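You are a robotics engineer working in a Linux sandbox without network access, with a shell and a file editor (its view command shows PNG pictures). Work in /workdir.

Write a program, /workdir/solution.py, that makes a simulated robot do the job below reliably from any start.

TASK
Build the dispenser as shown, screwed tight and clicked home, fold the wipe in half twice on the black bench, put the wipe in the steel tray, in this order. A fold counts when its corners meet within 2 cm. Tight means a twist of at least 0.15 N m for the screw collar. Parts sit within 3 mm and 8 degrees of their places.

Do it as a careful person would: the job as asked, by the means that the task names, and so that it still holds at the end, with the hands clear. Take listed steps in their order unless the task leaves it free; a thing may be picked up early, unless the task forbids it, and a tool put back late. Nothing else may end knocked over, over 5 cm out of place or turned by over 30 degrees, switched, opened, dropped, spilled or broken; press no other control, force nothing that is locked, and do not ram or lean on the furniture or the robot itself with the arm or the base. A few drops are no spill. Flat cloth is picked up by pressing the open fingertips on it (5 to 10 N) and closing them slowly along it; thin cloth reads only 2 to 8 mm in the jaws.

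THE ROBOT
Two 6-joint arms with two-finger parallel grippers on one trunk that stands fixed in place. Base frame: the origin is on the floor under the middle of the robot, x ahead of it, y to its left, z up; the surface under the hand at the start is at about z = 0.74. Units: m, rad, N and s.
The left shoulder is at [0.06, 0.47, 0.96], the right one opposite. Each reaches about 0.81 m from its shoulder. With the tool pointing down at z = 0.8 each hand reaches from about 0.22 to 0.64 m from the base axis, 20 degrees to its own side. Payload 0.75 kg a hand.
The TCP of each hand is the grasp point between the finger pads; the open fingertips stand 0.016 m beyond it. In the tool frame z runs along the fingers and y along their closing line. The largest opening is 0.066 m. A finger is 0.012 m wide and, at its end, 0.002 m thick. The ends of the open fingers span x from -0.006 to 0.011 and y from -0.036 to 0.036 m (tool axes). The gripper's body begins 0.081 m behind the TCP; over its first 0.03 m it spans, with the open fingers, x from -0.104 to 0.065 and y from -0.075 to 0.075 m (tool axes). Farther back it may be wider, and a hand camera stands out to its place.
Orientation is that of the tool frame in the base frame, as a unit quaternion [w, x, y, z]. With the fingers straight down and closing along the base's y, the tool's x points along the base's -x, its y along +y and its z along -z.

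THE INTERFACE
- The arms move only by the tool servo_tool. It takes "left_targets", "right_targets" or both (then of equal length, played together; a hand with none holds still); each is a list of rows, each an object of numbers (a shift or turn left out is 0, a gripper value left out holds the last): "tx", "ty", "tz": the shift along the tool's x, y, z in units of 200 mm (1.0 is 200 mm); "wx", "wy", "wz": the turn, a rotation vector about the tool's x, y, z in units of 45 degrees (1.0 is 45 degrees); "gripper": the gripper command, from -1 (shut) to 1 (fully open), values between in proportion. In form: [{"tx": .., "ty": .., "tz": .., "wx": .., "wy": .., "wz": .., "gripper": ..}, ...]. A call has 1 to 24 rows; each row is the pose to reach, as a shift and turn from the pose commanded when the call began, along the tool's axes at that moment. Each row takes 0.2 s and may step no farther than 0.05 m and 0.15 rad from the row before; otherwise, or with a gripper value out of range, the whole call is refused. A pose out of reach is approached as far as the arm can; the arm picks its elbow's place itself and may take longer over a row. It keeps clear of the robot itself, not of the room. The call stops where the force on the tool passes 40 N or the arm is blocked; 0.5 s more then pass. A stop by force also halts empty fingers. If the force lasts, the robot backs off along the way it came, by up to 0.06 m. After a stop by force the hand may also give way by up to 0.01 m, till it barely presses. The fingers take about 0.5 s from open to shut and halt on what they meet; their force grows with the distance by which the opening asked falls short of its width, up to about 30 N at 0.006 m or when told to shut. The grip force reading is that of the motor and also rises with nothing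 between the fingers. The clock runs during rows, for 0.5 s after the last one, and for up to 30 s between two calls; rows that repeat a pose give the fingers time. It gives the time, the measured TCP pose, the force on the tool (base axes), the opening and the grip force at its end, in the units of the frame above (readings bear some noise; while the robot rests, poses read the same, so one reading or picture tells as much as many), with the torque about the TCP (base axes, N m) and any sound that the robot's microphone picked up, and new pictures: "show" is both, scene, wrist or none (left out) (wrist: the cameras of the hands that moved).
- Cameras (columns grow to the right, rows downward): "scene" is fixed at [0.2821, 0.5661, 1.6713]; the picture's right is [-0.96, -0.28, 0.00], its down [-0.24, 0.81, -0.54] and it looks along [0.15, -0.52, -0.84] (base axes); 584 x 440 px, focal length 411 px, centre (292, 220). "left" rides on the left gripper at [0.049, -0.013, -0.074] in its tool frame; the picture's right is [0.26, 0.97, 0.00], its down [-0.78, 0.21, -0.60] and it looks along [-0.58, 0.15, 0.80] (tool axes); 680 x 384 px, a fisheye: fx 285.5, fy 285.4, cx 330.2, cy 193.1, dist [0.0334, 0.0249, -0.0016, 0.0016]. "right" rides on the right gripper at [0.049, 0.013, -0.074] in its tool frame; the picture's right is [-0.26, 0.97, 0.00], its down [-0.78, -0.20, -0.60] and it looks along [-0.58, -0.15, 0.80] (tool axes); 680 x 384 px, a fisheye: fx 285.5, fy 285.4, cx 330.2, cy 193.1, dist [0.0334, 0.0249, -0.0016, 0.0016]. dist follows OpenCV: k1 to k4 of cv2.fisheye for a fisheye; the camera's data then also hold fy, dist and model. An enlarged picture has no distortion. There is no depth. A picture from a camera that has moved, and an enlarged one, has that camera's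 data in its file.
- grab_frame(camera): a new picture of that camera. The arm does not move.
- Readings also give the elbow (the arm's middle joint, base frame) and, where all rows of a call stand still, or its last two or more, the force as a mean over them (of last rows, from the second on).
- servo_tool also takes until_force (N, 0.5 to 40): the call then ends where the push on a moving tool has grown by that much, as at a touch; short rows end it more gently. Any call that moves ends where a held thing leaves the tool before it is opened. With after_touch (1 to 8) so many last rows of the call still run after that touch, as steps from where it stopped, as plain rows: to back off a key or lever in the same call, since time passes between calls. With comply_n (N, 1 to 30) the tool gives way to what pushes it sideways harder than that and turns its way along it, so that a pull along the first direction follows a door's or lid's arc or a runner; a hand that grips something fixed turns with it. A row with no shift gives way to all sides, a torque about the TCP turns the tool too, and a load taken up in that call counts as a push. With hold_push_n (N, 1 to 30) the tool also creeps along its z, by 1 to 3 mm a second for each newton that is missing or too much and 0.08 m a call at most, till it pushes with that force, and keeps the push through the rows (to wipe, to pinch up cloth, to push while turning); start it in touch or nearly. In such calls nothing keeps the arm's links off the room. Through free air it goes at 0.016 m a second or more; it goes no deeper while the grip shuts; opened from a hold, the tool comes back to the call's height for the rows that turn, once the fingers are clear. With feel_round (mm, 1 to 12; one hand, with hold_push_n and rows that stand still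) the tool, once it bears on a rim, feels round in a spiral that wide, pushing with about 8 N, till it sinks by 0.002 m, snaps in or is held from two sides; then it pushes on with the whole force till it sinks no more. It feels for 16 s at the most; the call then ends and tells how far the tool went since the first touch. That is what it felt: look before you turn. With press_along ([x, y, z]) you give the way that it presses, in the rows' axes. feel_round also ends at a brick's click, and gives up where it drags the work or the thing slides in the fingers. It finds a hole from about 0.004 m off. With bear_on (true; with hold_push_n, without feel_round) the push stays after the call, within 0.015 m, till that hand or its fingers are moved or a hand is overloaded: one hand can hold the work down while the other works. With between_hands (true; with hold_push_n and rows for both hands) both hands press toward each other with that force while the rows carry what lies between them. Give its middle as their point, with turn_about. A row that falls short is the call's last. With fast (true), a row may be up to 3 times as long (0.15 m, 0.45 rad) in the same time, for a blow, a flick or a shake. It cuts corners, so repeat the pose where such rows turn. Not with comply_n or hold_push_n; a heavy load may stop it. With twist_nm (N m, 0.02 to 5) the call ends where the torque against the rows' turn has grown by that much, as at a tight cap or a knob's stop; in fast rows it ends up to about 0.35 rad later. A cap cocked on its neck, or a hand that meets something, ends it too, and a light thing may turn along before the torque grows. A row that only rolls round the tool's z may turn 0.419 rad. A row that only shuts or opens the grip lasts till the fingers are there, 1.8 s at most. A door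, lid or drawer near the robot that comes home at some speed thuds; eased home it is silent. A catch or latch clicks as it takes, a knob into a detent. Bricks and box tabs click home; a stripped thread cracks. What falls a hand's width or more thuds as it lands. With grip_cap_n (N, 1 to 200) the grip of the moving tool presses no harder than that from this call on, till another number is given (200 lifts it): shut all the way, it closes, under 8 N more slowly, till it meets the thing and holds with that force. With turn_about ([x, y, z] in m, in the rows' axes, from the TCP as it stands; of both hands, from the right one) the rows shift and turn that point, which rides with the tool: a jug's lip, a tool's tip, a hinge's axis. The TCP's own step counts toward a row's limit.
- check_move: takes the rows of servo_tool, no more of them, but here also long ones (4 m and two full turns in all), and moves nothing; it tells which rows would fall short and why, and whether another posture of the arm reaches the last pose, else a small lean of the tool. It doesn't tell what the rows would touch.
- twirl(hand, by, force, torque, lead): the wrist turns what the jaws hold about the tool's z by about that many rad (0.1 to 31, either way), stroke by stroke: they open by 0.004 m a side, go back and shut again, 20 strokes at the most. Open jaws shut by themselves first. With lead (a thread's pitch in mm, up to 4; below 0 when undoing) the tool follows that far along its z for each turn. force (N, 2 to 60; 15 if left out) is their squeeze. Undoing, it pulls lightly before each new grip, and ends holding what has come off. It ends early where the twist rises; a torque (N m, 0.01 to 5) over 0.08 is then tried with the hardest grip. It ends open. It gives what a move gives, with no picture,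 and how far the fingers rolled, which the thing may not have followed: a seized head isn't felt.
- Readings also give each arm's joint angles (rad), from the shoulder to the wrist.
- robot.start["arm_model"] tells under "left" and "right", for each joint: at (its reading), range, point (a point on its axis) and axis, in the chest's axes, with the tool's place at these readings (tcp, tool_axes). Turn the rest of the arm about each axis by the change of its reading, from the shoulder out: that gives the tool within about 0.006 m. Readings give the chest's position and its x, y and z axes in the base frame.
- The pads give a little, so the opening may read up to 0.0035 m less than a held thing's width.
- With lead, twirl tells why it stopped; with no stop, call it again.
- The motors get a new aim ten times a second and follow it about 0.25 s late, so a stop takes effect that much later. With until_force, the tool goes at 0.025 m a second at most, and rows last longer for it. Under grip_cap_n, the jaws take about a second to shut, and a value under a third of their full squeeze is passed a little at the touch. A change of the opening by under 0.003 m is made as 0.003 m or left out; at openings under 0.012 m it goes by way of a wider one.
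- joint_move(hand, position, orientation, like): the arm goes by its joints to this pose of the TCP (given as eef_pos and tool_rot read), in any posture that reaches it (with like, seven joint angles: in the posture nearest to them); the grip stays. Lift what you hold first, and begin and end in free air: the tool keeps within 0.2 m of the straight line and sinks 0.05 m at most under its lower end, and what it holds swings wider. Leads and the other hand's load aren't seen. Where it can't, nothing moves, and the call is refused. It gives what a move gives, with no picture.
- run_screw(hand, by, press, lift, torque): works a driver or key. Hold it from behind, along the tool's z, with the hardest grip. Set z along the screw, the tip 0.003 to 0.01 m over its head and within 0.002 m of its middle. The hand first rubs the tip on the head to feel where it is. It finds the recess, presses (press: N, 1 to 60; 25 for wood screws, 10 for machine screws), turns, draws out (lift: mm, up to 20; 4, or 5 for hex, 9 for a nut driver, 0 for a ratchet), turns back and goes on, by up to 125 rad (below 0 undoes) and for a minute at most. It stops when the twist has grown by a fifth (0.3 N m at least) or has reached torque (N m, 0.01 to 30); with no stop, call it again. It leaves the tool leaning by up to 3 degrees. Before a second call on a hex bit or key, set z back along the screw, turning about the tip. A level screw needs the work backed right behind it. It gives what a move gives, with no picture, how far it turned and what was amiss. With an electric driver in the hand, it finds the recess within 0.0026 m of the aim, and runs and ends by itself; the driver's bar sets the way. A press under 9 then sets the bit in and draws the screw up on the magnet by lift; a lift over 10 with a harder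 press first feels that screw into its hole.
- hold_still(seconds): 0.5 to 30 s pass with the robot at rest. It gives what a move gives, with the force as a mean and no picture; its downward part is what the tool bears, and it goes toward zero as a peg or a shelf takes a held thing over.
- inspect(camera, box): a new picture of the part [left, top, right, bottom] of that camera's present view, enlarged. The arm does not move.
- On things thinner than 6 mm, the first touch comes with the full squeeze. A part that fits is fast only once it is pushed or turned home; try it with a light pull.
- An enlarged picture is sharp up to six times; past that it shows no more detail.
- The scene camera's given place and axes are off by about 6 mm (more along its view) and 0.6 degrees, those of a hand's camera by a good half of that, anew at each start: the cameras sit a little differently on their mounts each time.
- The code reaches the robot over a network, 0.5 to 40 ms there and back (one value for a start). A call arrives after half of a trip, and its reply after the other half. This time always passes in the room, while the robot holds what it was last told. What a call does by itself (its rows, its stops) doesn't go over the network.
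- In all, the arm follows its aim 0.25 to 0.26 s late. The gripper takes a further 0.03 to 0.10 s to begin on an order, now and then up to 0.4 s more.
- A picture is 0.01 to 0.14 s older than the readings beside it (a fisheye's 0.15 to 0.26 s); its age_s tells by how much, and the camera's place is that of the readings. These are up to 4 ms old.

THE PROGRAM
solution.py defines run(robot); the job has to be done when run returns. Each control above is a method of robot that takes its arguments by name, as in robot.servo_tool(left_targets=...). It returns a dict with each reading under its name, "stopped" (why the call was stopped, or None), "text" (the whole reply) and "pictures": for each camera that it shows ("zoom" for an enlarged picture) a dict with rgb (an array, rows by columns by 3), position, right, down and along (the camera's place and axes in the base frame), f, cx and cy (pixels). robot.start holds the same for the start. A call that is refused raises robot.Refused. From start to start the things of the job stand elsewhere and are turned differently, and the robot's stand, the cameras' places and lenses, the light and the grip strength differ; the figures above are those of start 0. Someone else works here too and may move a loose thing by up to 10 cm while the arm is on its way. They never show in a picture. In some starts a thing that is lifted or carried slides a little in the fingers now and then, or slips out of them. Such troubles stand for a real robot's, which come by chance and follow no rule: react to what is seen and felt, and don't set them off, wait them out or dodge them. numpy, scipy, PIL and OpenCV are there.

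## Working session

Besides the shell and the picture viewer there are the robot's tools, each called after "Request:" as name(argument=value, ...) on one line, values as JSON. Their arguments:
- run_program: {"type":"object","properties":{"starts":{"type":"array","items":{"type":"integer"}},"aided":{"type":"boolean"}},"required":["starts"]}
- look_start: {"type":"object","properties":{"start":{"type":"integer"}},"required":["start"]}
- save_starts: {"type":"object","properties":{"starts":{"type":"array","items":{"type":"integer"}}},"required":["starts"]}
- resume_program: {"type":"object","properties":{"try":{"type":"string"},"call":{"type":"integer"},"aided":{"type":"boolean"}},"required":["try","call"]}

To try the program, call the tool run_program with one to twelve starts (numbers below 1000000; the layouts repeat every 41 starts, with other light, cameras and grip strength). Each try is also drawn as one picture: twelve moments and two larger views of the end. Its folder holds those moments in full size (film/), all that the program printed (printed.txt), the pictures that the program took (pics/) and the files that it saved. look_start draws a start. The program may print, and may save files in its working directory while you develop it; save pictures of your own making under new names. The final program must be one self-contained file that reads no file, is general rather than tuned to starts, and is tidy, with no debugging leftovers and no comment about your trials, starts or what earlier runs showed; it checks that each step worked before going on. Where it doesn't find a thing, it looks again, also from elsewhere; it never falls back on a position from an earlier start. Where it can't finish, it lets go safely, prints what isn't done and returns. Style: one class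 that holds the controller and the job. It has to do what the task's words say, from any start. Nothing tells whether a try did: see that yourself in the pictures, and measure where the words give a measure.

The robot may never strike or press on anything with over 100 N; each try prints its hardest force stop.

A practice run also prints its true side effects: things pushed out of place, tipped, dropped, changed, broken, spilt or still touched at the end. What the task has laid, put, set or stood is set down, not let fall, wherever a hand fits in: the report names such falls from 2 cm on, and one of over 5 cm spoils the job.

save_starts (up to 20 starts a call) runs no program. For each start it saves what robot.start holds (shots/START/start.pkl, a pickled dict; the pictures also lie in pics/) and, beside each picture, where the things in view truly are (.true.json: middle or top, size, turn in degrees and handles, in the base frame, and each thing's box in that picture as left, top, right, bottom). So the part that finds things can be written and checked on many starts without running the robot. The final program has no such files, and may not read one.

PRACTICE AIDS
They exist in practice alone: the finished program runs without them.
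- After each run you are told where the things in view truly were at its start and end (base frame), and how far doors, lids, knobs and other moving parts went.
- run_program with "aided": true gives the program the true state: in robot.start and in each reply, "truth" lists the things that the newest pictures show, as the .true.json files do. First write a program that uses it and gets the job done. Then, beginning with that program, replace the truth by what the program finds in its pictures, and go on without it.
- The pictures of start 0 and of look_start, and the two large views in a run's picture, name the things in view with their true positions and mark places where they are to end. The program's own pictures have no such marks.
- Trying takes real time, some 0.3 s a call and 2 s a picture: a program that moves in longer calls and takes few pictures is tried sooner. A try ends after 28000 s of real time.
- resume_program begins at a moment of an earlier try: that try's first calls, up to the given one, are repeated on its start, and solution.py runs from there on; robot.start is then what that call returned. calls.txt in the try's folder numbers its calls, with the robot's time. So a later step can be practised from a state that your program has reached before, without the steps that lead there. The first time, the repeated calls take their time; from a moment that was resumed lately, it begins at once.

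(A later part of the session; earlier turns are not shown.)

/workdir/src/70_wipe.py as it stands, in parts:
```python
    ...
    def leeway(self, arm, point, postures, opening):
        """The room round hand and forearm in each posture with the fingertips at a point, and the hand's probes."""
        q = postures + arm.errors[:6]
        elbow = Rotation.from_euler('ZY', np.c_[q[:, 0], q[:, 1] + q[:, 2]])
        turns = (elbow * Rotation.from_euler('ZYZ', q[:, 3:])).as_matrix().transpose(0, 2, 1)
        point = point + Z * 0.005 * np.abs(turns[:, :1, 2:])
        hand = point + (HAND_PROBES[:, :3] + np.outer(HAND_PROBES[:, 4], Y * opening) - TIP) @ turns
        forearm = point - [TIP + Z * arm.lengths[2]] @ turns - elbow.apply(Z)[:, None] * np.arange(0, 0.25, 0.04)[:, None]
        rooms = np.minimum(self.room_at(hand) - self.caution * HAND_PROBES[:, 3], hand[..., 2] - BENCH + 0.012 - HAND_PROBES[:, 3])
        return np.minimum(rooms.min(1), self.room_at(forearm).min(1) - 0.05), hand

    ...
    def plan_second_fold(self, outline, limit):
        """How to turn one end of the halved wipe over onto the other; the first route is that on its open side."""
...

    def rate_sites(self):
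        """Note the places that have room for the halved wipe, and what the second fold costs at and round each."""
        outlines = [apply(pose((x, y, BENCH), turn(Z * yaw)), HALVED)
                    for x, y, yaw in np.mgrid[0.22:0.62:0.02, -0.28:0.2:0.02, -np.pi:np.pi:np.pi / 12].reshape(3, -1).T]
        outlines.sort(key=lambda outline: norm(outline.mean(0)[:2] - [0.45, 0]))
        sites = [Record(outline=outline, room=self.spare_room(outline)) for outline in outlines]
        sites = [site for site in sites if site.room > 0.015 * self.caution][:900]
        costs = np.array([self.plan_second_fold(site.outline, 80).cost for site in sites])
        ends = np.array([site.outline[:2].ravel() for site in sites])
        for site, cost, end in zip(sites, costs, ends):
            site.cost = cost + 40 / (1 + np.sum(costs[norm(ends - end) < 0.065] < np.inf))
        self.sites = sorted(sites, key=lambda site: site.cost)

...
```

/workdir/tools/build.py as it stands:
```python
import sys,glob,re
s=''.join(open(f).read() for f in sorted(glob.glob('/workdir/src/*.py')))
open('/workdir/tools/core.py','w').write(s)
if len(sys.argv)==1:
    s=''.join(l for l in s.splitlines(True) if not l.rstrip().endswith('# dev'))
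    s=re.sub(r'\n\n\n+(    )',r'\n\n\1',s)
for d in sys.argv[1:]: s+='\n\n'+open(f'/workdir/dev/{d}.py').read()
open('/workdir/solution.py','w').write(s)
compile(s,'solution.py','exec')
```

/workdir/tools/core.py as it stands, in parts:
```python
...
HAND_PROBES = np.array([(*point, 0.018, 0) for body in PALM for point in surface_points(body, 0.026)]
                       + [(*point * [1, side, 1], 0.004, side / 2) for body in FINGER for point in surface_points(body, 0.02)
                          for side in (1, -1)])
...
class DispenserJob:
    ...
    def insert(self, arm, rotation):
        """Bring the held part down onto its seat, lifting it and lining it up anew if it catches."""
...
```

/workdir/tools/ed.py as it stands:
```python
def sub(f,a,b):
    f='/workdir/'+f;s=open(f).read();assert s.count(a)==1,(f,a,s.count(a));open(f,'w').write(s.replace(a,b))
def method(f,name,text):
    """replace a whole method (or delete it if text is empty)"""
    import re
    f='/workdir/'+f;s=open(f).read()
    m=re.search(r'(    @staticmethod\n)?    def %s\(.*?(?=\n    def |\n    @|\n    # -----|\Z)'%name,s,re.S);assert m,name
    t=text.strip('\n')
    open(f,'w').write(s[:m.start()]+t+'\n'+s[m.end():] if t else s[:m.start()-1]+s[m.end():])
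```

```bash
cd /workdir && cat src/70_wipe.py | sed -n 340,641p; cat src/80_job.py src/90_run.py src/10_class.py
```

```text
        for length, way in product((0.05, 0.1), np.arange(8) * np.pi / 4):
            result, cost, bound = outline + heading(way) * length, SLIDING / 3 + 40 * length, min(limit, best.cost)
            if self.spare_room(result) > 0.008:
                cost += self.plan_first_fold(result, bound - cost).cost
                best = cheapest(best, self.plan_slide(outline, result, cost, bound))
        return best

    def plan_first_fold(self, outline, limit):
        """How to lift the open wipe by one side, lay half of it down and bring that side back onto the other."""
        best = Record(cost=np.inf)
        for site, i in product(self.sites, range(4)):
            way, bound = 1 if outline[i - 1, 1] > outline[i, 1] else -1, min(limit, best.cost) - 0.04 / site.room
            if abs(wrap(azimuth(site.outline[1] - site.outline[0]) - azimuth(outline[i] - outline[i - 1]))) < 1.3:
                plan = self.plan_routes(outline, site.outline, [(i - 1) % 4, i][::way], [0, 1][::way], FIRST_FOLD,
                                        bound - min(site.cost, self.sites[0].cost + SLIDING))
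                cost = plan.cost + min(site.cost, self.plan_halved_slide(site.outline, min(site.cost, bound - plan.cost)).cost)
                if cost < bound:
                    best = Record(cost=cost + 0.04 / site.room, work=self.fold_once, routes=plan.routes, result=site.outline)
        return best

    # ------------------------------------------------------------------ handling the wipe

    @staticmethod
    def displaced(stance, shift):
        return Record(**{**vars(stance), 'point': stance.point + shift})

    def hover(self, stance, opening):
        self.travel(stance.arm, self.tiptoe(stance.point + Z * 0.035, stance.yaw, stance.lean), opening)

    def make_way(self, stance):
        """Take the other hand away if it is near where this one is to work."""
        other = self.arms[stance.arm is self.left]
        if norm(self.tool(other)[:3, 3] - stance.point) < 0.3:
            self.park(other)

    def touch_down(self, stance):
        """Set the open fingertips on the bench and bear on them; gives how far they have strayed as they landed."""
        arm, goal = stance.arm, self.tiptoe(stance.point, stance.yaw, stance.lean)
        self.move(arm, shifted(goal, Z * 0.012), speed=0.01, relax=True)
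        self.settle(arm, shifted(goal, Z * 0.012), TIP, 0.0015)
        self.move(arm, shifted(goal, -Z * 0.001), speed=0.005, free=False, steady=True)
        for _ in range(4):
            before = self.tool(arm)
            self.press(arm, TIP, 4)
            self.note('touch', arm.name, offset(goal, before, TIP)[:3], offset(goal, self.tool(arm), TIP)[:3], 'roll', self.tool(arm)[2, 1], arm.force)  # dev
            if offset(before, self.tool(arm), TIP)[2] > -0.0012:
                break
        return offset(goal, self.tool(arm), TIP)[:3] * [1, 1, 0]

    def gather(self, routes):
        """Shut the jaws slowly along the bench, giving way inward as the corners rise between them."""
        starts = [self.tool(route.arm) for route in routes]
        for _ in range(4):
            widths, moves = np.r_[np.arange(0, max(route.arm.width for route in routes), 0.005)[::-1], 0, 0], []
            for route, start in zip(routes, starts):
                arm, give = route.arm, route.source[:3, :3] @ (X + Y) * route.style.give
                openings = np.minimum(widths, arm.width)
                path = [self.joints(arm, shifted(start, give * (1 - opening / route.style.opening))) for opening in openings]
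                moves.append((arm, path + self.loading(arm, TIP, 3), openings))
            if not self.drive(moves, free=False, steady=True, grip_cap_n=200)['stopped']:
                break

    def carry(self, stops, speed, force=0.0):
        """Move the hands together through the stops, each a list of stances; the fingertips go straight."""
        arms, postures, rows = [stance.arm for stance in stops[0]], np.array([list(map(self.posture, stop)) for stop in stops]), []
        for before, after in zip(postures, postures[1:]):
            ends = [(self.tool(arm, a), self.tool(arm, b)) for arm, a, b in zip(arms, before, after)]
            length = max(max(norm(offset(A, B, TIP)[:3]) / speed, angle_between(A, B) / max(0.08, 2.4 * speed)) for A, B in ends)
            for share in self.eased(length):
                poses = map(self.tool, arms, before + share * (after - before))
                rows.append([self.joints(arm, shifted(T, apply(A + share * (B - A) - T, TIP)))
                             for arm, T, (A, B) in zip(arms, poses, ends)])
        paths = np.swapaxes(np.add(rows, [self.loading(arm, TIP, force) for arm in arms]), 0, 1)
        for _ in range(4):
            if not self.drive([(arm, path, None) for arm, path in zip(arms, paths)], free=False)['stopped']:
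                return
            paths = paths[:, sum(norm(path - arm.q) for arm, path in zip(arms, paths)).argmin():]
        raise Mishap('a hand is blocked')

    def follow(self, routes, *legs):
        """Move the hands through these legs of their routes."""
        for leg in legs:
            ways, ((*stops, last), speed, watchers) = [], routes[0].style.legs[leg]
            for index, route in enumerate(routes):
                way = [route.stance]
                for stop in stops:
                    way.append(self.passing(route, stop, way[-1]))
                route.stance = self.passing(route, last, way[-1], index < watchers)
                ways.append(way + [route.stance])
            self.note('stances', leg, *[[(round(s.cost), 'bend', *map(round, s.rest), 'yaw', round(np.degrees(s.yaw)), *(np.linalg.solve(r.target[:3, :3], s.lean)[:2] * 100).round().astype(int).tolist()) for s in way[1:]] for r, way in zip(routes, ways)])  # dev
            self.carry(list(zip(*ways)), speed)
            self.probe('wipe', leg)  # dev

    def straddle(self, route, deeper):
        """Set a hand's fingertips on either side of the corner that it is to pinch."""
        self.hover(self.pinching(route), route.style.opening)
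        miss = self.find_corner(self.look(route.arm), route.source, 0.04)
        if miss is None:
            self.hover(self.displaced(self.pinching(route), route.source[:3, :3] @ [-0.012, -0.012, 0.025]), route.style.opening)
            miss = self.find_corner(self.look(route.arm), route.source, 0.04)
        if miss is None:
            raise Mishap('a corner of the wipe is not where it was')
        route.source, route.misses = shifted(route.source, miss), route.misses + [miss]
        route.stance = route.pinch = self.displaced(self.pinching(route), route.source[:3, :3] @ (X + Y) * deeper)
        self.note('stance', route.arm.name, route.stance.point, 'yaw', np.degrees(route.stance.yaw), 'lean', route.stance.lean @ heading(self.bisector(route.source)), 'cost', route.stance.cost, 'seen', miss)  # dev
        stray = self.touch_down(route.stance)
        if norm(stray) > 0.0022:
            self.touch_down(self.displaced(route.stance, -0.8 * stray))

    def pinch(self, routes):
        """Take hold of the wipe where the routes begin and lift it a little."""
        self.routes = routes  # dev
        self.make_way(routes[0].pinch)
        for route, firm in zip(routes, routes[0].style.firm):
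            route.firm, route.misses = firm, []
        for attempt in range(5):
            for route in routes:
                self.straddle(route, 0.0015 * min(attempt, 2))
            if len(routes) == 2 and attempt == 0:
                self.align_scene(self.watch(self.outlines[-1]))
            self.gather(routes)
            down = [self.displaced(route.stance, apply(self.tool(route.arm), TIP) - route.stance.point) for route in routes]
            for route, stance in zip(routes, down):
                route.stance = self.displaced(stance, route.source[:3, :3] @ [0.005, 0, 0.035])
            self.carry([down, [route.stance for route in routes]], 0.012)
            for route in routes:
                self.anchor(route.arm)
            self.note('WIDTHS', *[route.arm.width for route in routes])  # dev
            routes = [route for route in routes if not (route.firm if attempt < 2 else 0.0006) < route.arm.width < 0.012]
            if not routes:
                return
        raise Mishap("the wipe can't be pinched")

    def release(self, routes):
        """Open the jaws no more than the cloth needs and draw the fingers out of it."""
        for stance in (route.stance for route in routes):
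            self.settle(stance.arm, self.tiptoe(stance.point, stance.yaw, stance.lean), TIP, 0.002)
        self.probe('wipe', 'down')  # dev
        self.call('servo_tool', **{route.arm.name + '_targets': [{'gripper': self.grip_value(route.style.slack)}] * 3
                                   for route in routes})
        for route in routes:
            self.carry([[route.stance], [self.displaced(route.stance, route.target[:3, :3] @ route.style.exit)]], 0.01)
        self.probe('wipe', 'laid')  # dev

    def aim_at_corners(self, routes, reach, flat=True):
        """Look where the two corners lie that the held ones are to meet; tells whether both are found."""
        seen = [self.find_corner(self.look(route.arm), route.target, reach, flat) for route in routes]
        seen = [miss for miss in seen if miss is not None]
        misses, along = np.resize(seen, (2, 3)), routes[0].target[:3, 0]
        ahead = np.outer(misses @ along, along)
        for route, shift in zip(routes, ahead + (misses - ahead).mean(0)):
            route.target = shifted(route.target, shift)
        return len(seen) == 2

    def land(self, routes, targets):
        """Let the wipe hang and lay its lower half out from the targets; tells whether its corners lie flat."""
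        for route, target in zip(routes, targets):
            route.target = target
        self.follow(routes, 'hang', 'land', 'return')
        found = self.aim_at_corners(routes, 0.065)
        if max((inverse(target) @ route.target)[0, 3] for route, target in zip(routes, targets)) < 0.012:
            return found
        if any(self.passing(route, *route.style.legs['back'][0]).cost > 100 for route in routes):
            return False
        self.follow(routes, 'back', 'return')
        return self.aim_at_corners(routes, 0.065)

    def fold_once(self, routes):
        """Let the open wipe hang from two corners, lay its lower half on the bench and the upper half on that."""
        self.pinch(routes)
        targets = [route.target for route in routes]
        if not any(self.land(routes, targets) for _ in range(6)):
            self.aim_at_corners(routes, 0.08, flat=False)
        self.follow(routes, 'approach')
        self.aim_at_corners(routes, 0.03)
        for route, spring in zip(routes, (0.002, -0.003)):
            route.target = shifted(route.target, route.target[:3, 0] * spring)
        self.follow(routes, 'lay')
        self.release(routes)

    def fold_again(self, routes):
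        """Draw the halved wipe back by one end, turn that end over onto the other and smooth the open side."""
        (first, second), along, across = routes, *routes[0].target[:3, :2].T
        self.pinch(routes)
        misses, thickness = [route.misses[0] for route in routes], np.clip(first.arm.width, 0.0018, 0.0032)
        skew = along * (along @ (misses[1] - misses[0]))
        first.target, second.target = shifted(first.target, misses[0]), shifted(second.target, misses[0] + skew)
        self.follow(routes, 'haul', 'return')
        lower = shifted(first.target, along * 0.022)
        miss = self.find_corner(self.watch([lower[:3, 3]]), lower, 0.07) if self.scene.aligned else None
        if miss is None:
            miss = self.find_corner(self.look(first.arm), lower, 0.06)
        ahead, aside = (0, 0) if miss is None else (0.9 * miss @ along, miss @ across)
        ahead += 6 * (thickness - 0.0023)       # a thicker pinch holds more cloth, which unrolls when it is let go
        self.note('AIM', ahead, aside)  # dev
        second.target, pivot = shifted(second.target, -2 * skew), apply(first.target, (0.27, 0.022, 0))
        for route in routes:
            route.target = shifted(turned(route.target, np.cross(across, along) * aside / 0.24, pivot), along * ahead)
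        self.follow(routes, 'lay')
        self.release(routes)
        self.smooth(first.target)
        self.probe('wipe', 'dabbed')  # dev

    def smooth(self, corner):
        """Walk the fingertips from the crease to a corner: the rear one pins the wipe while the other strokes ahead."""
        options = [self.pressing(arm, corner, [(0.1, 0.02, 0), (0.03, 0.012, 0)], azimuth(corner[:, 1]) + half_turns * np.pi)
                   for arm in self.arms for half_turns in (-1, 0, 1)]
        stance, ahead = cheapest(*options), -corner[:3, 0]
        if stance.cost > 130:
            return
        arm, openings, start = stance.arm, np.linspace(0.013, 0.063, 10), self.tiptoe(stance.point, stance.yaw, stance.lean)
        self.note('smooth', arm.name, stance.cost, stance.lean)  # dev
        self.make_way(stance)
        self.hover(self.displaced(stance, Z * 0.005), openings[0])
        self.touch_down(self.displaced(stance, Z * 0.003))
        rear = stance.point - ahead * openings[0] / 2
        for step in range(3):
            way = 1 - 2 * (step % 2)
            pin = rear + ahead * (step // 2 * np.ptp(openings) + step % 2 * openings[-1])
            pin[2] = BENCH + offset(start, self.tool(arm), TIP)[2] - abs(self.tool(arm)[2, 1]) * arm.width / 2 - 0.001
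            widths, tilt = np.pad(openings[::way], 1, 'edge'), np.cross(ahead, Z) * way * 0.08
            path = [self.joints(arm, turned(shifted(start, pin - stance.point + ahead * way * width / 2), tilt, pin))
                    for width in widths]
            self.drive([(arm, path + self.loading(arm, TIP, 3), widths)], free=False)
            T = self.tool(arm)  # dev
            self.note('walk', step, *sorted([apply(inverse(corner) @ T, TIP + Y * s * arm.width / 2) for s in (1, -1)], key=lambda p: -p[0]), arm.force)  # dev
        self.rise(arm, 0.04)
        self.probe('wipe', 'smooth')  # dev
        dab = self.displaced(stance, corner[:3, :3] @ (-0.09, -0.01, 0.003))
        self.hover(dab, openings[0])
        miss = self.find_corner(self.look(arm), corner, 0.04)
        self.touch_down(dab if miss is None else self.displaced(dab, miss))
        self.rise(arm, 0.04)

    def slide(self, stances):
        """Press both fingertips on the wipe and take it along over the bench."""
        arm = stances[0].arm
        self.make_way(stances[0])
        self.hover(stances[0], OPENING)
        self.touch_down(stances[0])
        for before, after in zip(stances, stances[1:]):
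            sunk = offset(self.tiptoe(before.point, before.yaw, before.lean), self.tool(arm), TIP)[2]
            self.carry([[self.displaced(stance, Z * sunk)] for stance in (before, after)], 0.008, force=7)
            self.note('slide', arm.name, offset(self.tiptoe(after.point, after.yaw, after.lean), self.tool(arm), TIP), arm.force)  # dev
        self.rise(arm, 0.04)
        self.probe('wipe', 'slid')  # dev

    def stand_back(self):
        """Let go of the wipe, if a hand still holds it, and take both hands away."""
        for arm in self.arms:
            if arm.width < 0.012:
                self.jaws(arm, 0.03)
        for arm in self.arms:
            self.park(arm)

    def fold_wipe(self):
        """Work on the wipe till a look shows it folded twice."""
        for attempt in range(8):
            self.stand_back()
            view, outline = self.watch(self.outlines[0]), self.find_wipe()
            folds = self.folds(outline)
            self.probe('wipe', 'found')  # dev
            if folds == 2:
                return
            self.align_scene(view)
            for limit in (100, 400):
                plan = (self.plan_first_fold, self.plan_second_fold)[folds](outline, limit)
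                if attempt < 2 + 3 * folds:
                    plan = cheapest(plan, (self.plan_open_slide, self.plan_halved_slide)[folds](outline, min(limit, plan.cost)))
                if plan.cost < np.inf:
                    break
            else:
                raise Unfinished('the arms have no room to fold the wipe')
            self.outlines.insert(0, plan.result)
            self.planned(plan)  # dev
            plan.work(plan.routes)
        raise Unfinished("the wipe doesn't stay folded")

    def lay_in_tray(self):
        """Draw the folded wipe into the tray and see that none of it is left outside."""
        self.stand_back()
        self.find_tray()
        plan = self.plan_laying(self.find_wipe(), 600)
        if plan.cost == np.inf:
            raise Unfinished("the folded wipe can't be reached")
        self.planned(plan)  # dev
        self.pinch(plan.routes)
        self.probe('wipe', 'held')  # dev
        self.follow(plan.routes, 'lift', 'lay')
        self.release(plan.routes)
        centre = self.places['tray'].pose[:3, 3]
        views = self.overlook(centre + Y * 0.1)
        self.locate('tray', views, (centre, 0.13))
        outside, _ = self.cloth(views, centre + Y * 0.1, 0.24, 0.002)
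        self.show_cloth('tray', views, centre + Y * 0.1, 0.24, 0.002, outside)  # dev
        self.note('OUTSIDE', len(outside))  # dev
        if len(outside) > 1500:
            raise Mishap('the wipe is not in the tray')

    def show_cloth(self, *words): pass  # dev
    def planned(self, *words): pass  # dev
    def seen(self, *words): pass  # dev

    # ------------------------------------------------------------------ the job

    def fold_twice(self):
        self.stand_back()
        self.persist(self.find_tray, attempts=2)
        for self.caution in (1, 0.6, 0.3):
            self.rate_sites()
            if sum(site.cost < np.inf for site in self.sites) > 2:
                break
        self.persist(self.fold_wipe, attempts=3)

    def withdraw(self):
        """Set down what the hands still hold and take them away."""
        try:
            if self.left.held:
                self.put_aside(self.left)
        except Mishap as mishap:
            print(f'While letting go, {mishap}.')
        self.stand_back()

    def work(self):
        steps = [('look over the bench', self.survey), ('build the dispenser', self.build_dispenser),
                 ('fold the wipe twice', self.fold_twice),
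                 ('put the wipe in the tray', lambda: self.persist(self.lay_in_tray, attempts=3))]
        try:
            while steps:
                steps[0][1]()
                print(f'Done: {steps.pop(0)[0]}.')
        except (Unfinished, ValueError, self.robot.Refused) as trouble:
            print(f"Not done: {', '.join(name for name, _ in steps)}, because {trouble}.")
        self.withdraw()


def run(robot):
    DispenserJob(robot).work()


# What may be wrong with an arm's readings, as standard deviations: joint zeros, place of the shoulder,
# place and turn of the camera on the hand.
ARM_ERRORS = np.array([0.012, 0.008, 0.008, 0.05, 0.04, 0.055] + [0.007] * 3 + [0.004] * 3 + [0.006] * 3)
STIFFNESS = np.array([43, 265, 227, 10, 37, 10.4])     # of the joints, N m per rad


class Unfinished(Exception):
    """A step of the job can't be done."""


class Mishap(Exception):
    """Something has gone wrong that another attempt may put right."""


class DispenserJob:
    """The controller and the job."""

    def __init__(self, robot):
        self.robot = robot
        self.left, self.right = self.arms = [self.describe_arm(name) for name in ('left', 'right')]
        self.scene = self.describe_scene()
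        self.places = {}        # where each thing that isn't in a hand stands
        self.sightings = []     # what the cameras have seen of these places
        self.missing = {}       # where things that have gone astray were last
        self.built = []         # the parts that are in their places
        self.ground = None      # outline of the part of the bench where they stood
        self.room = None        # map of the free room over the bench
        self.caution = 1        # share of the usual room that is kept round the hands and the wipe
        self.sites = []         # where the halved wipe may lie
        self.outlines = []      # corners of the wipe: as it is supposed to lie and, during a step, as it lay before
        self.sounds = ''        # what the microphone has picked up during the present step

    @staticmethod
    def given_pose(picture):
        axes = np.array([picture['right'], picture['down'], picture['along']]).T
        return pose(picture['position'], Rotation.from_matrix(axes).as_matrix())
```

```bash
cd /workdir && cat tmp/c.py && python - <<'E'
import sys; sys.path.insert(0,'tools')
from ed import *
sub('src/10_class.py',"        self.caution = 1        # share of the usual room that is kept round the hands and the wipe\n","")
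sub('src/70_wipe.py',"self.caution * HAND_PROBES[:, 3], hand","HAND_PROBES[:, 3], hand")
sub('src/70_wipe.py',"site.room > 0.015 * self.caution][:900]","site.room > room][:900]")
sub('src/70_wipe.py',"def rate_sites(self):","def rate_sites(self, room, limit):")
sub('src/70_wipe.py',"self.plan_second_fold(site.outline, 80)","self.plan_second_fold(site.outline, limit)")
sub('src/70_wipe.py',"for limit in (100, 400):","for limit in (100, 400, 900):")
sub('src/80_job.py',"""        for self.caution in (1, 0.6, 0.3):
            self.rate_sites()
""","""        for room, limit in ((0.015, 80), (0.009, 600)):
            self.rate_sites(room, limit)
""")
E
python tools/build.py util cloth_util spy2 full1
```

```text
from b import *
s=sys.argv[1];j=ld2('042_start'+s);built(j,False)
if s=='27':j.outlines=[j.outlines[0]-X*0.06]
j.map_room(j.obstacles('tray'));t=time.time();j.caution=float(sys.argv[2]);j.rate_sites();o=j.outlines[0]
print(s,'sites',len(j.sites),[round(x.cost) for x in j.sites[:8] if x.cost<1e9],time.time()-t)
for k in range(5):
    f=j.folds(o)
    if f==2:print(s,'lay',j.plan_laying(o,600).cost);break
    for limit in(100,400):
        p=(j.plan_first_fold,j.plan_second_fold)[f](o,limit);p=cheapest(p,(j.plan_open_slide,j.plan_halved_slide)[f](o,min(limit,p.cost)))
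        if p.cost<np.inf:break
    print(s,p.cost,time.time()-t)
    if p.cost==np.inf:break
    print(s,p.work.__name__,[(r.arm.name,round(r.cost,1)) for r in p.routes],p.result[:,:2].round(3).tolist());o=p.result
```

```bash
cd /workdir && sed -i 's/j.caution=float(sys.argv\[2\]);j.rate_sites()/j.rate_sites(0.009,600)/; s/for limit in(100,400)/for limit in(100,400,900)/' tmp/c.py && cd tmp && (timeout 200 python c.py 23 2>&1 || (cd .. && timeout 200 python tmp/c.py 23)) | tail -12
```

```text
  File "/workdir/tmp/a.py", line 5, in ld
    j=Cloth.load(None,open('runs/%s/state_%s.pkl'%(d,tag),'rb').read());j.note=lambda *a:None;return j
                      ~~~~^^^^^^^^^^^^^^^^^^^^^^^^^^^^^^^^^^^^^
FileNotFoundError: [Errno 2] No such file or directory: 'runs/042_start23/state_survey.pkl'
23 sites 729 [390, 411, 435, 447, 453, 458, 474, 474] 31.77662754058838
23 436.4978276356997 77.75246572494507
23 fold_once [('left', np.float64(3.8)), ('right', np.float64(1.6))] [[0.254, -0.161], [0.546, -0.239], [0.584, -0.099], [0.291, -0.021]]
23 429.4519217827896 77.99933958053589
23 slide [('right', np.float64(0.2)), ('right', np.float64(0.2)), ('right', np.float64(0.2)), ('right', np.float64(0.2)), ('right', np.float64(0.2)), ('right', np.float64(0.2))] [[0.344, -0.371], [0.496, -0.109], [0.37, -0.036], [0.219, -0.299]]
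23 376.2873840952637 78.14090299606323
23 fold_again [('right', np.float64(312.9)), ('left', np.float64(13.8))] [[0.412, -0.254], [0.286, -0.182], [0.362, -0.051], [0.488, -0.123]]
23 lay 12.390985119422037
```

```bash
cd /workdir && cat tmp/dr.sh; python tools/build.py cache util cloth_util spy2 cloth19 && bash tmp/dr.sh 3 9 2>&1 | tail -14 | cut -c1-200; python tools/build.py util cloth_util spy2 full1; cat dev/full1.py; python -m pyflakes solution.py 2>&1 | head
```

```text
export OMP_NUM_THREADS=1 OPENBLAS_NUM_THREADS=1
echo $@ | tr ' ' '\n' | xargs -P2 -I{} python tools/dry.py {} 2>&1 | tail -8
for s in $@; do echo "== $s"; grep -E "PLAN|stance|smooth [lr]|Error|Mishap|MISHAP|slide" tmp/dry/$s/log.txt| cut -d' ' -f3- | cut -c1-200; done

Done: look over the bench.
Done: build the dispenser.
workdir/tools/dry.py", line 54, in find_tray
    j.places['tray']=t;j.map_room()
                       ~~~~~~~~~~^^
TypeError: DispenserJob.map_room() missing 1 required positional argument: 'cloud'

== 3
missing 1 required positional argument: 'cloud'
== 9
missing 1 required positional argument: 'cloud'
def survey(j):
    w=[t for t in j.robot.start['truth'] if t['name']=='wipe'][0];j.wc=np.array(w['centre']);own=j.own=np.array(w['own_corners'])
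    DispenserJob.survey(j);j.note('errors',j.left.errors,j.right.errors);j.save('survey')
    j.wipe=j.outlines[0]
    j.gauge=(j.wipe.mean(0)-own.mean(0))*[1,1,0];j.note('GAUGE',j.gauge)
Cloth.survey=survey
def trace(j,tag,view,form,fit,guess,others=()):
    if fit.support<0.6:return Dev.trace(j,tag,view,form,fit,guess,others)
    j.note(tag,'sup %.2f n %d'%(fit.support,fit.count),offset(guess,fit.pose,form.middle),'at',apply(fit.pose,form.middle))
Cloth.trace=trace
probe2=Cloth.probe
def probe3(j,name,tag):
    if tag not in('turn','pressed','tight'):probe2(j,name,tag)
Cloth.probe=probe3
def main(j,robot):
    j.robot=Spy(robot,j);j.work();j.shot('end',j.wc,0.13);j.probe('cover','end')
python3.13: No module named pyflakes
```

```bash
cd /workdir && sed -i "s/j.map_room()/j.map_room(j.obstacles('tray'))/" tools/dry.py && grep -n "map_room\|rate_sites" dev/*.py tools/*.py | cut -c1-160; python tools/build.py cache util cloth_util spy2 cloth19 && bash tmp/dr.sh 3 9 2>&1 | grep -v stance | tail -24 | cut -c1-200; python tools/build.py util cloth_util spy2 full1
```

```text
dev/cloth10.py:37:    L,R=j.arms;j.robot=Spy(robot,j);j.begin();k=LIST.index(j.layout);variant(k);j.map_room()
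dev/cloth11.py:26:    L,R=j.arms;j.robot=Spy(robot,j);j.begin();k=LIST.index(j.layout);j.map_room()
dev/cloth12.py:31:    L,R=j.arms;j.robot=Spy(robot,j);j.begin();k=LIST.index(j.layout);j.map_room()
dev/cloth13.py:33:    L,R=j.arms;j.robot=Spy(robot,j);j.begin();k=LIST.index(j.layout);j.map_room();j.under=(0.02,0.008)[k%2];FIRST_FOLD.drift=0.01
dev/cloth14.py:53:    L,R=j.arms;j.robot=Spy(robot,j);j.begin();k=LIST.index(j.layout);j.map_room();j.under=np.array([(0.028,-0.025),(0.032,0.004),(-0.015,0)][k
dev/cloth15.py:30:    L,R=j.arms;j.robot=Spy(robot,j);j.begin();k=LIST.index(j.layout);j.map_room()
dev/cloth16.py:24:    L,R=j.arms;j.robot=Spy(robot,j);j.begin();k=LIST.index(j.layout);j.map_room()
dev/cloth17.py:23:    L,R=j.arms;j.robot=Spy(robot,j);j.begin();k=LIST.index(j.layout);j.map_room();j.cam=0
dev/cloth18.py:10:    j.robot=Spy(robot,j);j.begin();built(j,j.layout not in(11,13,14,47,12));j.outlines=[j.wipe];j.map_room();j.rate_sites()
dev/cloth6.py:45:    L,R=j.arms;j.robot=Spy(robot,j);j.begin();variant(LIST.index(j.layout));j.map_room()
dev/cloth7.py:16:    L,R=j.arms;j.robot=Spy(robot,j);j.begin();k=LIST.index(j.layout);variant(k);j.map_room()
dev/cloth8.py:39:    L,R=j.arms;j.robot=Spy(robot,j);j.begin();k=LIST.index(j.layout);variant(k);j.map_room()
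dev/cloth9.py:15:    L,R=j.arms;j.robot=Spy(robot,j);j.begin();k=LIST.index(j.layout);variant(k);j.map_room()
dev/plan1.py:2:    j.begin();j.map_room();t=time.time();p=j.plan_first_fold(j.wipe)
dev/plan2.py:2:    j.begin();j.map_room();t=time.time()
dev/plan3.py:5:    j.begin();built(j);j.map_room();t=time.time();j.rate_sites();t1=time.time();p=j.plan_first_fold(j.wipe,100);t2=time.time()
dev/plan4.py:5:    j.begin();built(j);j.map_room()
tools/core.py:1680:        self.map_room(self.obstacles('tray', *spared))
tools/core.py:1788:    def map_room(self, cloud):
tools/core.py:1931:    def rate_sites(self, room, limit):
tools/core.py:2289:            self.rate_sites(room, limit)
tools/dry.py:54:        j.places['tray']=t;j.map_room(j.obstacles('tray'))
Done: fold the wipe twice.
Trying again: the wipe is not in the tray.
Trying again: the wipe is not in the tray.
Not done: put the wipe in the tray, because the wipe is not in the tray.
== 3
PLAN 1 34.3 l3.7 r0.9 ((568 118 0) (306 -34 0) (378 -159 0) (641 -8 0))
PLAN 2 26.5 l7.9 r10.9 ((451 50 0) (524 -75 0) (393 -151 0) (320 -25 0))
smooth left 0.5877 [ 150.  -259.8   -0. ]
PLAN 3 2.0 r0.6 
MISHAP the wipe is not in the tray
PLAN 3 2.0 r0.6 
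MISHAP the wipe is not in the tray
PLAN 3 2.0 r0.6 
MISHAP the wipe is not in the tray
== 9
PLAN 1 30.5 l1.6 r0.9 ((526 187 0) (312 -27 0) (414 -129 0) (628 85 0))
PLAN 2 25.2 l7.2 r11.8 ((430 92 0) (533 -11 0) (426 -118 0) (323 -15 0))
smooth left 0.5106 [ 141.4 -141.4   -0. ]
PLAN 3 1.8 r0.6 
MISHAP the wipe is not in the tray
PLAN 3 1.8 r0.6 
MISHAP the wipe is not in the tray
PLAN 3 1.8 r0.6 
MISHAP the wipe is not in the tray
```

```bash
cd /workdir && cat src/40_survey.py src/50_plan.py
```

```text
    # ------------------------------------------------------------------ finding things

    def chart(self, view, origin, cell, counts, height):
        """The picture laid onto a level grid (rows along x), and how well each cell is seen; counts divide by 4."""
        coarse = np.moveaxis(np.mgrid[:counts[0] // 4, :counts[1] // 4], 0, 2) * 4 + 1.5
        points = np.dstack([origin + coarse * cell, np.full(coarse.shape[:2], height)])
        seen = self.in_sight(view, points.reshape(-1, 3)).reshape(points.shape[:2])
        weight = seen * np.clip(3 * unit(view.pose[:3, 3] - points)[..., 2] - 1.2, 0, 1)
        table = cv2.resize(np.dstack([self.project(view, points), seen, weight]).astype(np.float32), None, fx=4, fy=4)
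        image = cv2.remap(view.rgb, table[..., :2].copy(), None, cv2.INTER_LINEAR, borderMode=cv2.BORDER_REPLICATE)
        return image, table[..., 3] * (table[..., 2] > 0.7)

    def slopes(self, views, form, origin, cell, counts, height):
        """Mean over the views of the direction in which the shape's colour, or the brightness, falls off."""
        total, weights = 0, 0.4 * (len(views) > 1) + 1e-3
        width = form.blur / cell
        for view in views:
            image, weight = self.chart(view, origin, cell, counts, height)
            field = self.tint(image, form.hue) if form.hue else 0.6 * np.log(image.mean(2) + 20)
            seen = (weight > 0).astype(np.float32)
            field = cv2.GaussianBlur(field * seen, (0, 0), width) / (cv2.GaussianBlur(seen, (0, 0), width) + 1e-6)
            slope = -np.dstack(np.gradient(field)) * width * 2.5
            total += slope * (weight / (norm(slope) + 0.15))[..., None]
            weights += weight[..., None]
        return (total / weights).astype(np.float32)

    def candidates(self, form, views, centre, reach, yaws=None, count=1):
        """The likeliest resting poses of a shape within reach (along x and y) of a centre, each with its score."""
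        cell = max(0.0015, form.blur / 1.3)
        counts = 4 * np.ceil((np.broadcast_to(reach, 2) + 1.3 * form.size) / (2 * cell)).astype(int)
        origin = np.asarray(centre)[:2] - (counts - 1) * cell / 2
        if yaws is None:
            yaws = np.arange(0, 2 * np.pi / form.sides, 3 * cell / form.size) if form.sides else [0.0]
        fields = {height: self.slopes(views, form, origin, cell, counts, BENCH + height)
                  for height in {loop[0, 2] for loop, _ in form.marks}}
        half = int(max(norm(loop[:, :2]).max() for loop, _ in form.marks) / cell) + 2
        samples = [(*resample(loop, cell / 2), sign) for loop, sign in form.marks]
        scores = []
        for yaw in yaws:
            kernels = {height: np.zeros((2 * half + 1, 2 * half + 1, 2), np.float32) for height in fields}
            for (loop, _), (points, tangents, sign) in zip(form.marks, samples):
                R = turn(Z * yaw)[:2]
                cells = np.round(points @ R.T / cell).astype(int) + half
                np.add.at(kernels[loop[0, 2]], tuple(cells.T), sign * np.cross(tangents, Z) @ R.T)
            scores.append(sum(cv2.filter2D(fields[height][..., i], -1, kernel[..., i], borderType=cv2.BORDER_CONSTANT)
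                              for height, kernel in kernels.items() for i in (0, 1)))
        best = np.max(scores, axis=0) / sum(len(points) for points, _, _ in samples)
        peaks = np.argwhere(best == ndimage.maximum_filter(best, half))
        peaks = peaks[np.all(np.abs(peaks - (counts - 1) / 2) * cell <= reach, axis=1)]
        found = []
        for i, k in sorted(peaks, key=lambda peak: -best[tuple(peak)])[:count]:
            yaw = yaws[np.argmax([score[i, k] for score in scores])]
            found.append(Record(score=best[i, k], pose=pose([*origin + [i * cell, k * cell], BENCH], turn(Z * yaw)) @ form.rest))
        return found

    # ------------------------------------------------------------------ calibration

    def set_place(self, name, T, form=None, spread=(1, 1, 0.0003, 0.002, 0.002, 1)):
        """Take a thing to stand at a new place, known so well beforehand."""
        self.places[name] = Record(form=form or FORMS[name], pose=T, guess=T, spread=np.array(spread, float))
        return self.places[name]

    def others(self, *names):
        """Shapes and poses of the things that may hide the named ones."""
        return [(place.form, place.pose) for name, place in self.places.items() if name not in names + ('wipe',)]

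    def note_sighting(self, view, place, T, firmness, pull=np.zeros(6)):
        """Keep the pose at which a view shows a thing, and how firmly it shows that, in the camera's frame."""
        axes = np.kron(np.eye(2), view.pose[:3, :3])
        loosen = np.linalg.inv(np.eye(6) + firmness * np.square([0.0004] * 3 + [0.01] * 3))
        self.sightings.append(Record(arm=view.arm, q=view.q, place=place, pose=inverse(view.pose) @ T,
                                     firmness=axes.T @ loosen @ firmness @ axes, pull=axes.T @ loosen @ pull))

    def note_bearing(self, view, place, T):
        ray = unit(apply(T, place.form.middle) - view.pose[:3, 3])
        self.note_sighting(view, place, T, np.pad(np.eye(3) - np.outer(ray, ray), (0, 3)) / place.form.blur ** 2)

    def calibrate(self, leniencies=(4, 3)):
        """Adjust the arms' errors and the things' places till all sightings agree as well as they can."""
        places = list({id(sighting.place): sighting.place for sighting in self.sightings}.values())
        n = len(ARM_ERRORS)
        slots = {id(arm): np.arange(n) + n * i for i, arm in enumerate(self.arms)}
        slots.update({id(place): np.arange(6) + 2 * n + 6 * i for i, place in enumerate(places)})
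        for leniency in leniencies:
            prior = 1 / np.concatenate([ARM_ERRORS] * 2 + [place.spread for place in places]) ** 2
            matrix = np.diag(prior)
            vector = -prior * np.concatenate([arm.errors for arm in self.arms]
                                             + [offset(place.guess, place.pose, place.form.middle) for place in places])
            cameras = {}
            for sighting in self.sightings:
                arm, place = sighting.arm, sighting.place
                if id(sighting.q) not in cameras:
                    camera = self.camera(arm, sighting.q)
                    nudged = [self.camera(arm, sighting.q, arm.errors + nudge) for nudge in 1e-4 * np.eye(n)]
                    cameras[id(sighting.q)] = camera, 1e4 * np.array([offset(camera, T) for T in nudged])
                camera, sway = cameras[id(sighting.q)]
                lever = apply(place.pose, place.form.middle) - camera[:3, 3]
                moved = np.c_[sway[:, :3] + np.cross(sway[:, 3:], lever), sway[:, 3:]]
                effect = np.kron(np.eye(2), camera[:3, :3].T) @ np.c_[-moved.T, np.eye(6)]
                miss = offset(sighting.pose, inverse(camera) @ place.pose, place.form.middle)
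                sighting.misfit = np.sqrt(abs(miss @ sighting.firmness @ miss))
                weight = 1 / (1 + (sighting.misfit / leniency) ** 2)
                index = np.r_[slots[id(arm)], slots[id(place)]]
                matrix[np.ix_(index, index)] += weight * effect.T @ sighting.firmness @ effect
                vector[index] += weight * effect.T @ (sighting.pull - sighting.firmness @ miss)
            step = np.linalg.solve(matrix, vector)
            for arm in self.arms:
                arm.errors += step[slots[id(arm)]]
            for place in places:
                shift, rotation = step[slots[id(place)]].reshape(2, 3)
                place.pose = shifted(turned(place.pose, rotation, apply(place.pose, place.form.middle)), shift)

    def recalibrate(self, views, leniencies):
        self.calibrate(leniencies)
        for view in views:
            view.pose = self.camera(view.arm, view.q)

    def rough_calibration(self, views):
        """Calibrate on what stands out in single pictures: the coloured parts and the wipe's corners."""
        for name in ('bottle', 'collar', 'sleeve', 'cover'):
            hits = [(view, hit) for view in views if view.arm is self.left
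                    for hit in self.candidates(FORMS[name], [view], *PARTS_AREA) if hit.score > 0.5]
            groups = [[(view, hit) for view, hit in hits if norm((hit.pose - one.pose)[:3, 3]) < 0.06] for _, one in hits]
            group = max(groups, key=lambda members: sum(hit.score for _, hit in members), default=[])
            if len(group) > 1:
                place = self.set_place(name, pose(group[0][1].pose[:3, 3]))
                for view, hit in group:
                    self.note_bearing(view, place, pose(hit.pose[:3, 3]))
        wipe = self.candidates(FORMS['wipe'], [view for view in views if view.arm is self.right], *WIPE_AREA)[0]
        for i in range(4):
            guess = wipe.pose @ turned(pose((-0.152, -0.152, 0)), Z * i * np.pi / 2, np.zeros(3))
            place = self.set_place(f'corner {i}', guess, FORMS['corner'])
            for view in views:
                for hit in self.candidates(place.form, [view], guess[:3, 3], 0.05, azimuth(guess[:, 0]) + np.arange(-2, 3) * 0.12):
                    if hit.score > 0.45:
                        self.note_bearing(view, place, hit.pose)
        self.recalibrate(views, (30, 10, 4, 2, 2))

    def locate(self, name, views, area):
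        """Find a thing at rest in the area; tells whether the views bear it out."""
        form = FORMS[name]
        spread = (0.01, 0.01, 0.002, 0.03, 0.03, 0.1) if name == 'pump' else (0.01, 0.01, 0.0003, 0.002, 0.002, 0.1)
        others = self.others(name)
        best = Record(merit=0.75, pose=None)
        ways = [form] + ([FALLEN[name]] if name in FALLEN and name in self.missing else [])
        for hit in (hit for way in ways for hit in self.candidates(way, views, *area, count=4)):
            middle = apply(hit.pose, form.middle)
            if 2 * hit.score + 0.9 > best.merit and not any(depth_in(other, T, middle) > -0.004 for other, T in others):
                fit = self.fit(views, form, hit.pose, spread, others=others)
                merit = 2 * hit.score + fit.support * fit.count / (fit.count + 60)
                if merit > best.merit:
                    best = Record(merit=merit, guess=hit.pose, pose=fit.pose)
        if best.pose is not None:
            self.set_place(name, best.guess, spread=(1, 1, *spread[2:5], 1)).pose = best.pose
        self.note('locate', name, best.merit, best.pose is not None and best.pose[:3, 3])  # dev
        return best.pose is not None

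    def fine_calibration(self, views):
        """Calibrate on the edges of all that has been located."""
        self.sightings = []
        for view in views:
            for name, place in self.places.items():
                if name not in ('leaflet', 'tray') and self.in_sight(view, apply(place.pose, [place.form.middle]))[0]:
                    fit = self.fit([view], place.form, place.pose, [0.003] * 3 + [0.01] * 3, others=self.others(name))
                    if fit.support > 0.55 and fit.count > 30:
                        self.note_sighting(view, place, fit.pose, 0.1 * fit.firmness, 0.1 * fit.pull)
        self.recalibrate(views, (8, 4, 3))

    def tour(self, arm, stations):
        """Pictures from a number of stations over the bench."""
        views = []
        for *position, yaw, lean, toward in stations:
            self.travel(arm, pose(position, downward(yaw, lean, toward)), OPENING)
            views.append(self.look(arm))
        return views

    def survey(self):
        """Calibrate both arms and find everything on the bench."""
        left, right = self.arms
        self.park(right)
        near = self.tour(left, STATIONS['left'])
        self.park(left)
        far = self.tour(right, STATIONS['right'])
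        self.park(right)
        self.interpret(near, far)

    def interpret(self, near, far):
        self.rough_calibration(near + far)
        self.locate('leaflet', near + far, LEAFLET_AREA)
        for group in (('bottle', 'collar', 'sleeve', 'cover'), ('stand', 'nest', 'dish', 'pump')):
            for name in group:
                self.places.pop(name, None)
                self.locate(name, near, PARTS_AREA)
            self.fine_calibration(near + far)
        self.locate('tray', far, TRAY_AREA)
        self.outlines = [self.squared(np.array([[*self.places[f'corner {i}'].pose[:2, 3], BENCH] for i in range(4)]))]
        self.ground = faces(np.array([place.pose[:2, 3] for name, place in self.places.items() if name in (*STEPS, 'nest', 'stand')]))

    def squared(self, corners):
        """The open wipe's outline by those three of its corners that fit it best."""
        gap = corners[1] + corners[3] - corners[0] - corners[2]
        outlines = [corners + np.outer(one, gap) for one in np.diag([1, -1, 1, -1])]
        return min(outlines, key=lambda outline: norm(self.sides(outline) - SIDE) + np.ptp(norm(outline[:2] - outline[2:])))

    def park(self, arm):
        self.travel(arm, pose((0.35, arm.shoulder[1], 0.98), downward(0)), OPENING)

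    # ------------------------------------------------------------------ keeping clear

    def obstacles(self, *spared):
        """Points on all that stands on the bench, but for the named things."""
        return np.vstack([ROBOT_STAND] + [apply(T, form.skin) for form, T in self.others(*spared) if form.bodies])

    @staticmethod
    def hand_points(T, opening):
        return apply(T, np.vstack([PALM_SKIN] + [(FINGER_SKIN + Y * opening / 2) * [1, side, 1] for side in (1, -1)]))

    def clearance(self, arm, T, opening, cloud, held=None):
        """Least room between the points and the arm at this pose, with what it holds; the palm keeps 8 mm more."""
        local = apply(inverse(T), cloud)
        local = local[norm(local + Z * 0.07) < 0.21]
        beside = local[norm(local + Z * 0.03) < 0.11]
        beside[:, 1] = np.abs(beside[:, 1]) - opening / 2
        tests = [(planes, local, 0.008) for planes in PALM_FACES] + [(planes, beside, 0) for planes in FINGER_FACES]
        rooms = [(points @ planes[:, :3].T + planes[:, 3]).max(1).min() - more for planes, points, more in tests if len(points)]
        if held and len(local):
            inside, corners = apply(inverse(held.pose), local), held.form.corners
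            rooms.append(np.maximum(corners.min(0) - inside, inside - corners.max(0)).max(1).min())
            rooms.append(apply(T @ held.pose, corners)[:, 2].min() - BENCH)
        q = self.joints(arm, T)
        forearm = -heading(q[0]) * np.sin(q[1] + q[2]) - Z * np.cos(q[1] + q[2])
        high = cloud[cloud[:, 2] > BENCH + 0.06] - apply(T, -Z * arm.lengths[2])
        rooms.append(norm(high - np.outer(np.clip(high @ forearm, 0, arm.lengths[1]), forearm)).min() - 0.045)
        return min(0.04, apply(T, np.vstack(PALM))[:, 2].min() - BENCH - 0.006, *rooms)

    def travel(self, arm, goal, opening=None):
        """Go to a pose in free air, over what stands in the way."""
        self.anchor(arm)
        other = self.left if arm is self.right else self.right
        start, cloud = self.tool(arm), np.vstack([self.obstacles(), self.hand_points(self.tool(other), other.width)])
        width = arm.width if opening is None else max(arm.width, opening)
        wanted = min(0.02, *[self.clearance(arm, T, width, cloud, arm.held) - 0.003 for T in (start, goal)])
        top = max(start[2, 3], goal[2, 3])
        detours = [[]] + [[shifted(T, Z * (top + rise - T[2, 3]) - X * back * (T[0, 3] > 0.45)) for T in (start, goal)]
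                          for rise, back in ((0, 0), (0.04, 0), (0.08, 0), (0.04, 0.06), (0.12, 0), (0.12, 0.08))]
        best = (-np.inf, None)
        for detour in detours:
            stops = [start] + [T for T in detour if min(norm((T - end)[:3, 3]) for end in (start, goal)) > 0.004] + [goal]
            path = np.vstack([self.line(arm, b, a) for a, b in zip(stops, stops[1:])])
            poses = [self.tool(arm, q) for q in path]
            room = min(self.clearance(arm, T, width, cloud, arm.held) - 0.05 * max(0, self.strain(arm, T) - 1.2) for T in poses)
            if room > best[0]:
                best = (room, path)
            if room >= wanted:
                break
        return self.drive([(arm, best[1], opening)], relax=True)

    def effort(self, arm, T, opening, cloud, rise):
        """Cost of coming down to a pose from so far above it; infinite if the arm can't or would hit something."""
        above = shifted(T, Z * rise)
        strain = max(self.strain(arm, T), self.strain(arm, above))
        if strain >= 1:
            return np.inf
        room = min(self.clearance(arm, shifted(T, Z * up), opening, cloud) for up in {0, min(0.012, rise), rise})
        return np.inf if room < 0.0005 else 2 * strain ** 2 + 0.005 / room

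    # ------------------------------------------------------------------ choosing grasps

    @staticmethod
    def grasp(height, roll, pitch):
        """The tool's pose in a part's frame: across its diameter at a height, pitched away from its axis."""
        R = turn(Z * roll) @ turn(Y * pitch) @ downward(0)
        return pose(Z * height - R @ PAD, R)

    def near_wipe(self, point, margin=0.02):
        return cv2.pointPolygonTest(self.outlines[0][:, :2].astype(np.float32), point[:2].tolist(), True) > -margin

    def off_bench(self, T, opening):
        """The pose, raised if the fingertips would come too near the bench or could catch the wipe."""
        tips = apply(T, block((-1, 9), (-500 * opening - 2, 500 * opening + 2), (16,)))
        return shifted(T, Z * max(0, BENCH + (0.0065 if self.near_wipe(T[:3, 3]) else 0.003) - tips[:, 2].min()))

    def plan_transfer(self, arm, name, grip, source, targets, rise, upright):
        """The best way to take a part from its pose to one of the target poses, or None.

        upright tells how much it matters that the tool stays near the part's axis.
        """
        height, span = grip
        opening, cloud = min(OPENING, span + 0.015), self.obstacles(name)
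        level = azimuth(source[2, :3]) if abs(source[2, 2]) < 0.98 else azimuth(source[:3, :3].T @ (source[:3, 3] - arm.shoulder))
        options = []
        for pitch in np.radians(np.arange(-150, 151, 10)):
            end_on = 0.8 * np.exp(-((pitch - 0.5) / 0.22) ** 2)     # seen along its axis, a part's tilt doesn't show
            for roll in level + np.arange(24) * np.pi / 12:
                T = self.off_bench(source @ self.grasp(height, roll, pitch), opening)
                if T[2, 2] < -0.6 and self.strain(arm, T) < 1:
                    twist = abs(self.joints(arm, T)[5] - arm.q[5])
                    cost = upright * pitch ** 2 + end_on + np.arccos(-T[2, 2]) ** 2 + 3 * T[2, 1] ** 2 + 0.04 * twist
                    options.append((cost, roll, pitch, T))
        best, ends = Record(cost=np.inf), {}
        for cost, roll, pitch, T in sorted(options, key=lambda option: option[0]):
            if cost < best.cost:
                cost += self.effort(arm, T, opening, cloud, 0.05)
            if cost >= best.cost:
                continue
            key = (roll if name == 'bottle' else 0.0, pitch)
            if key not in ends:
                poses = [target @ self.grasp(height, *key) for target in targets]
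                ends[key] = [(self.effort(arm, end, opening, cloud, rise), end) for end in poses if end[2, 2] < -0.3]
            for effort, end in ends[key]:
                total = cost + effort + 0.04 * np.abs(self.joints(arm, end) - self.joints(arm, T))[3:].sum()
                if total < best.cost:
                    best = Record(cost=total, start=T, end=end, pitch=pitch, point=Z * height, span=span, opening=opening)
        return best if best.cost < np.inf else None
```

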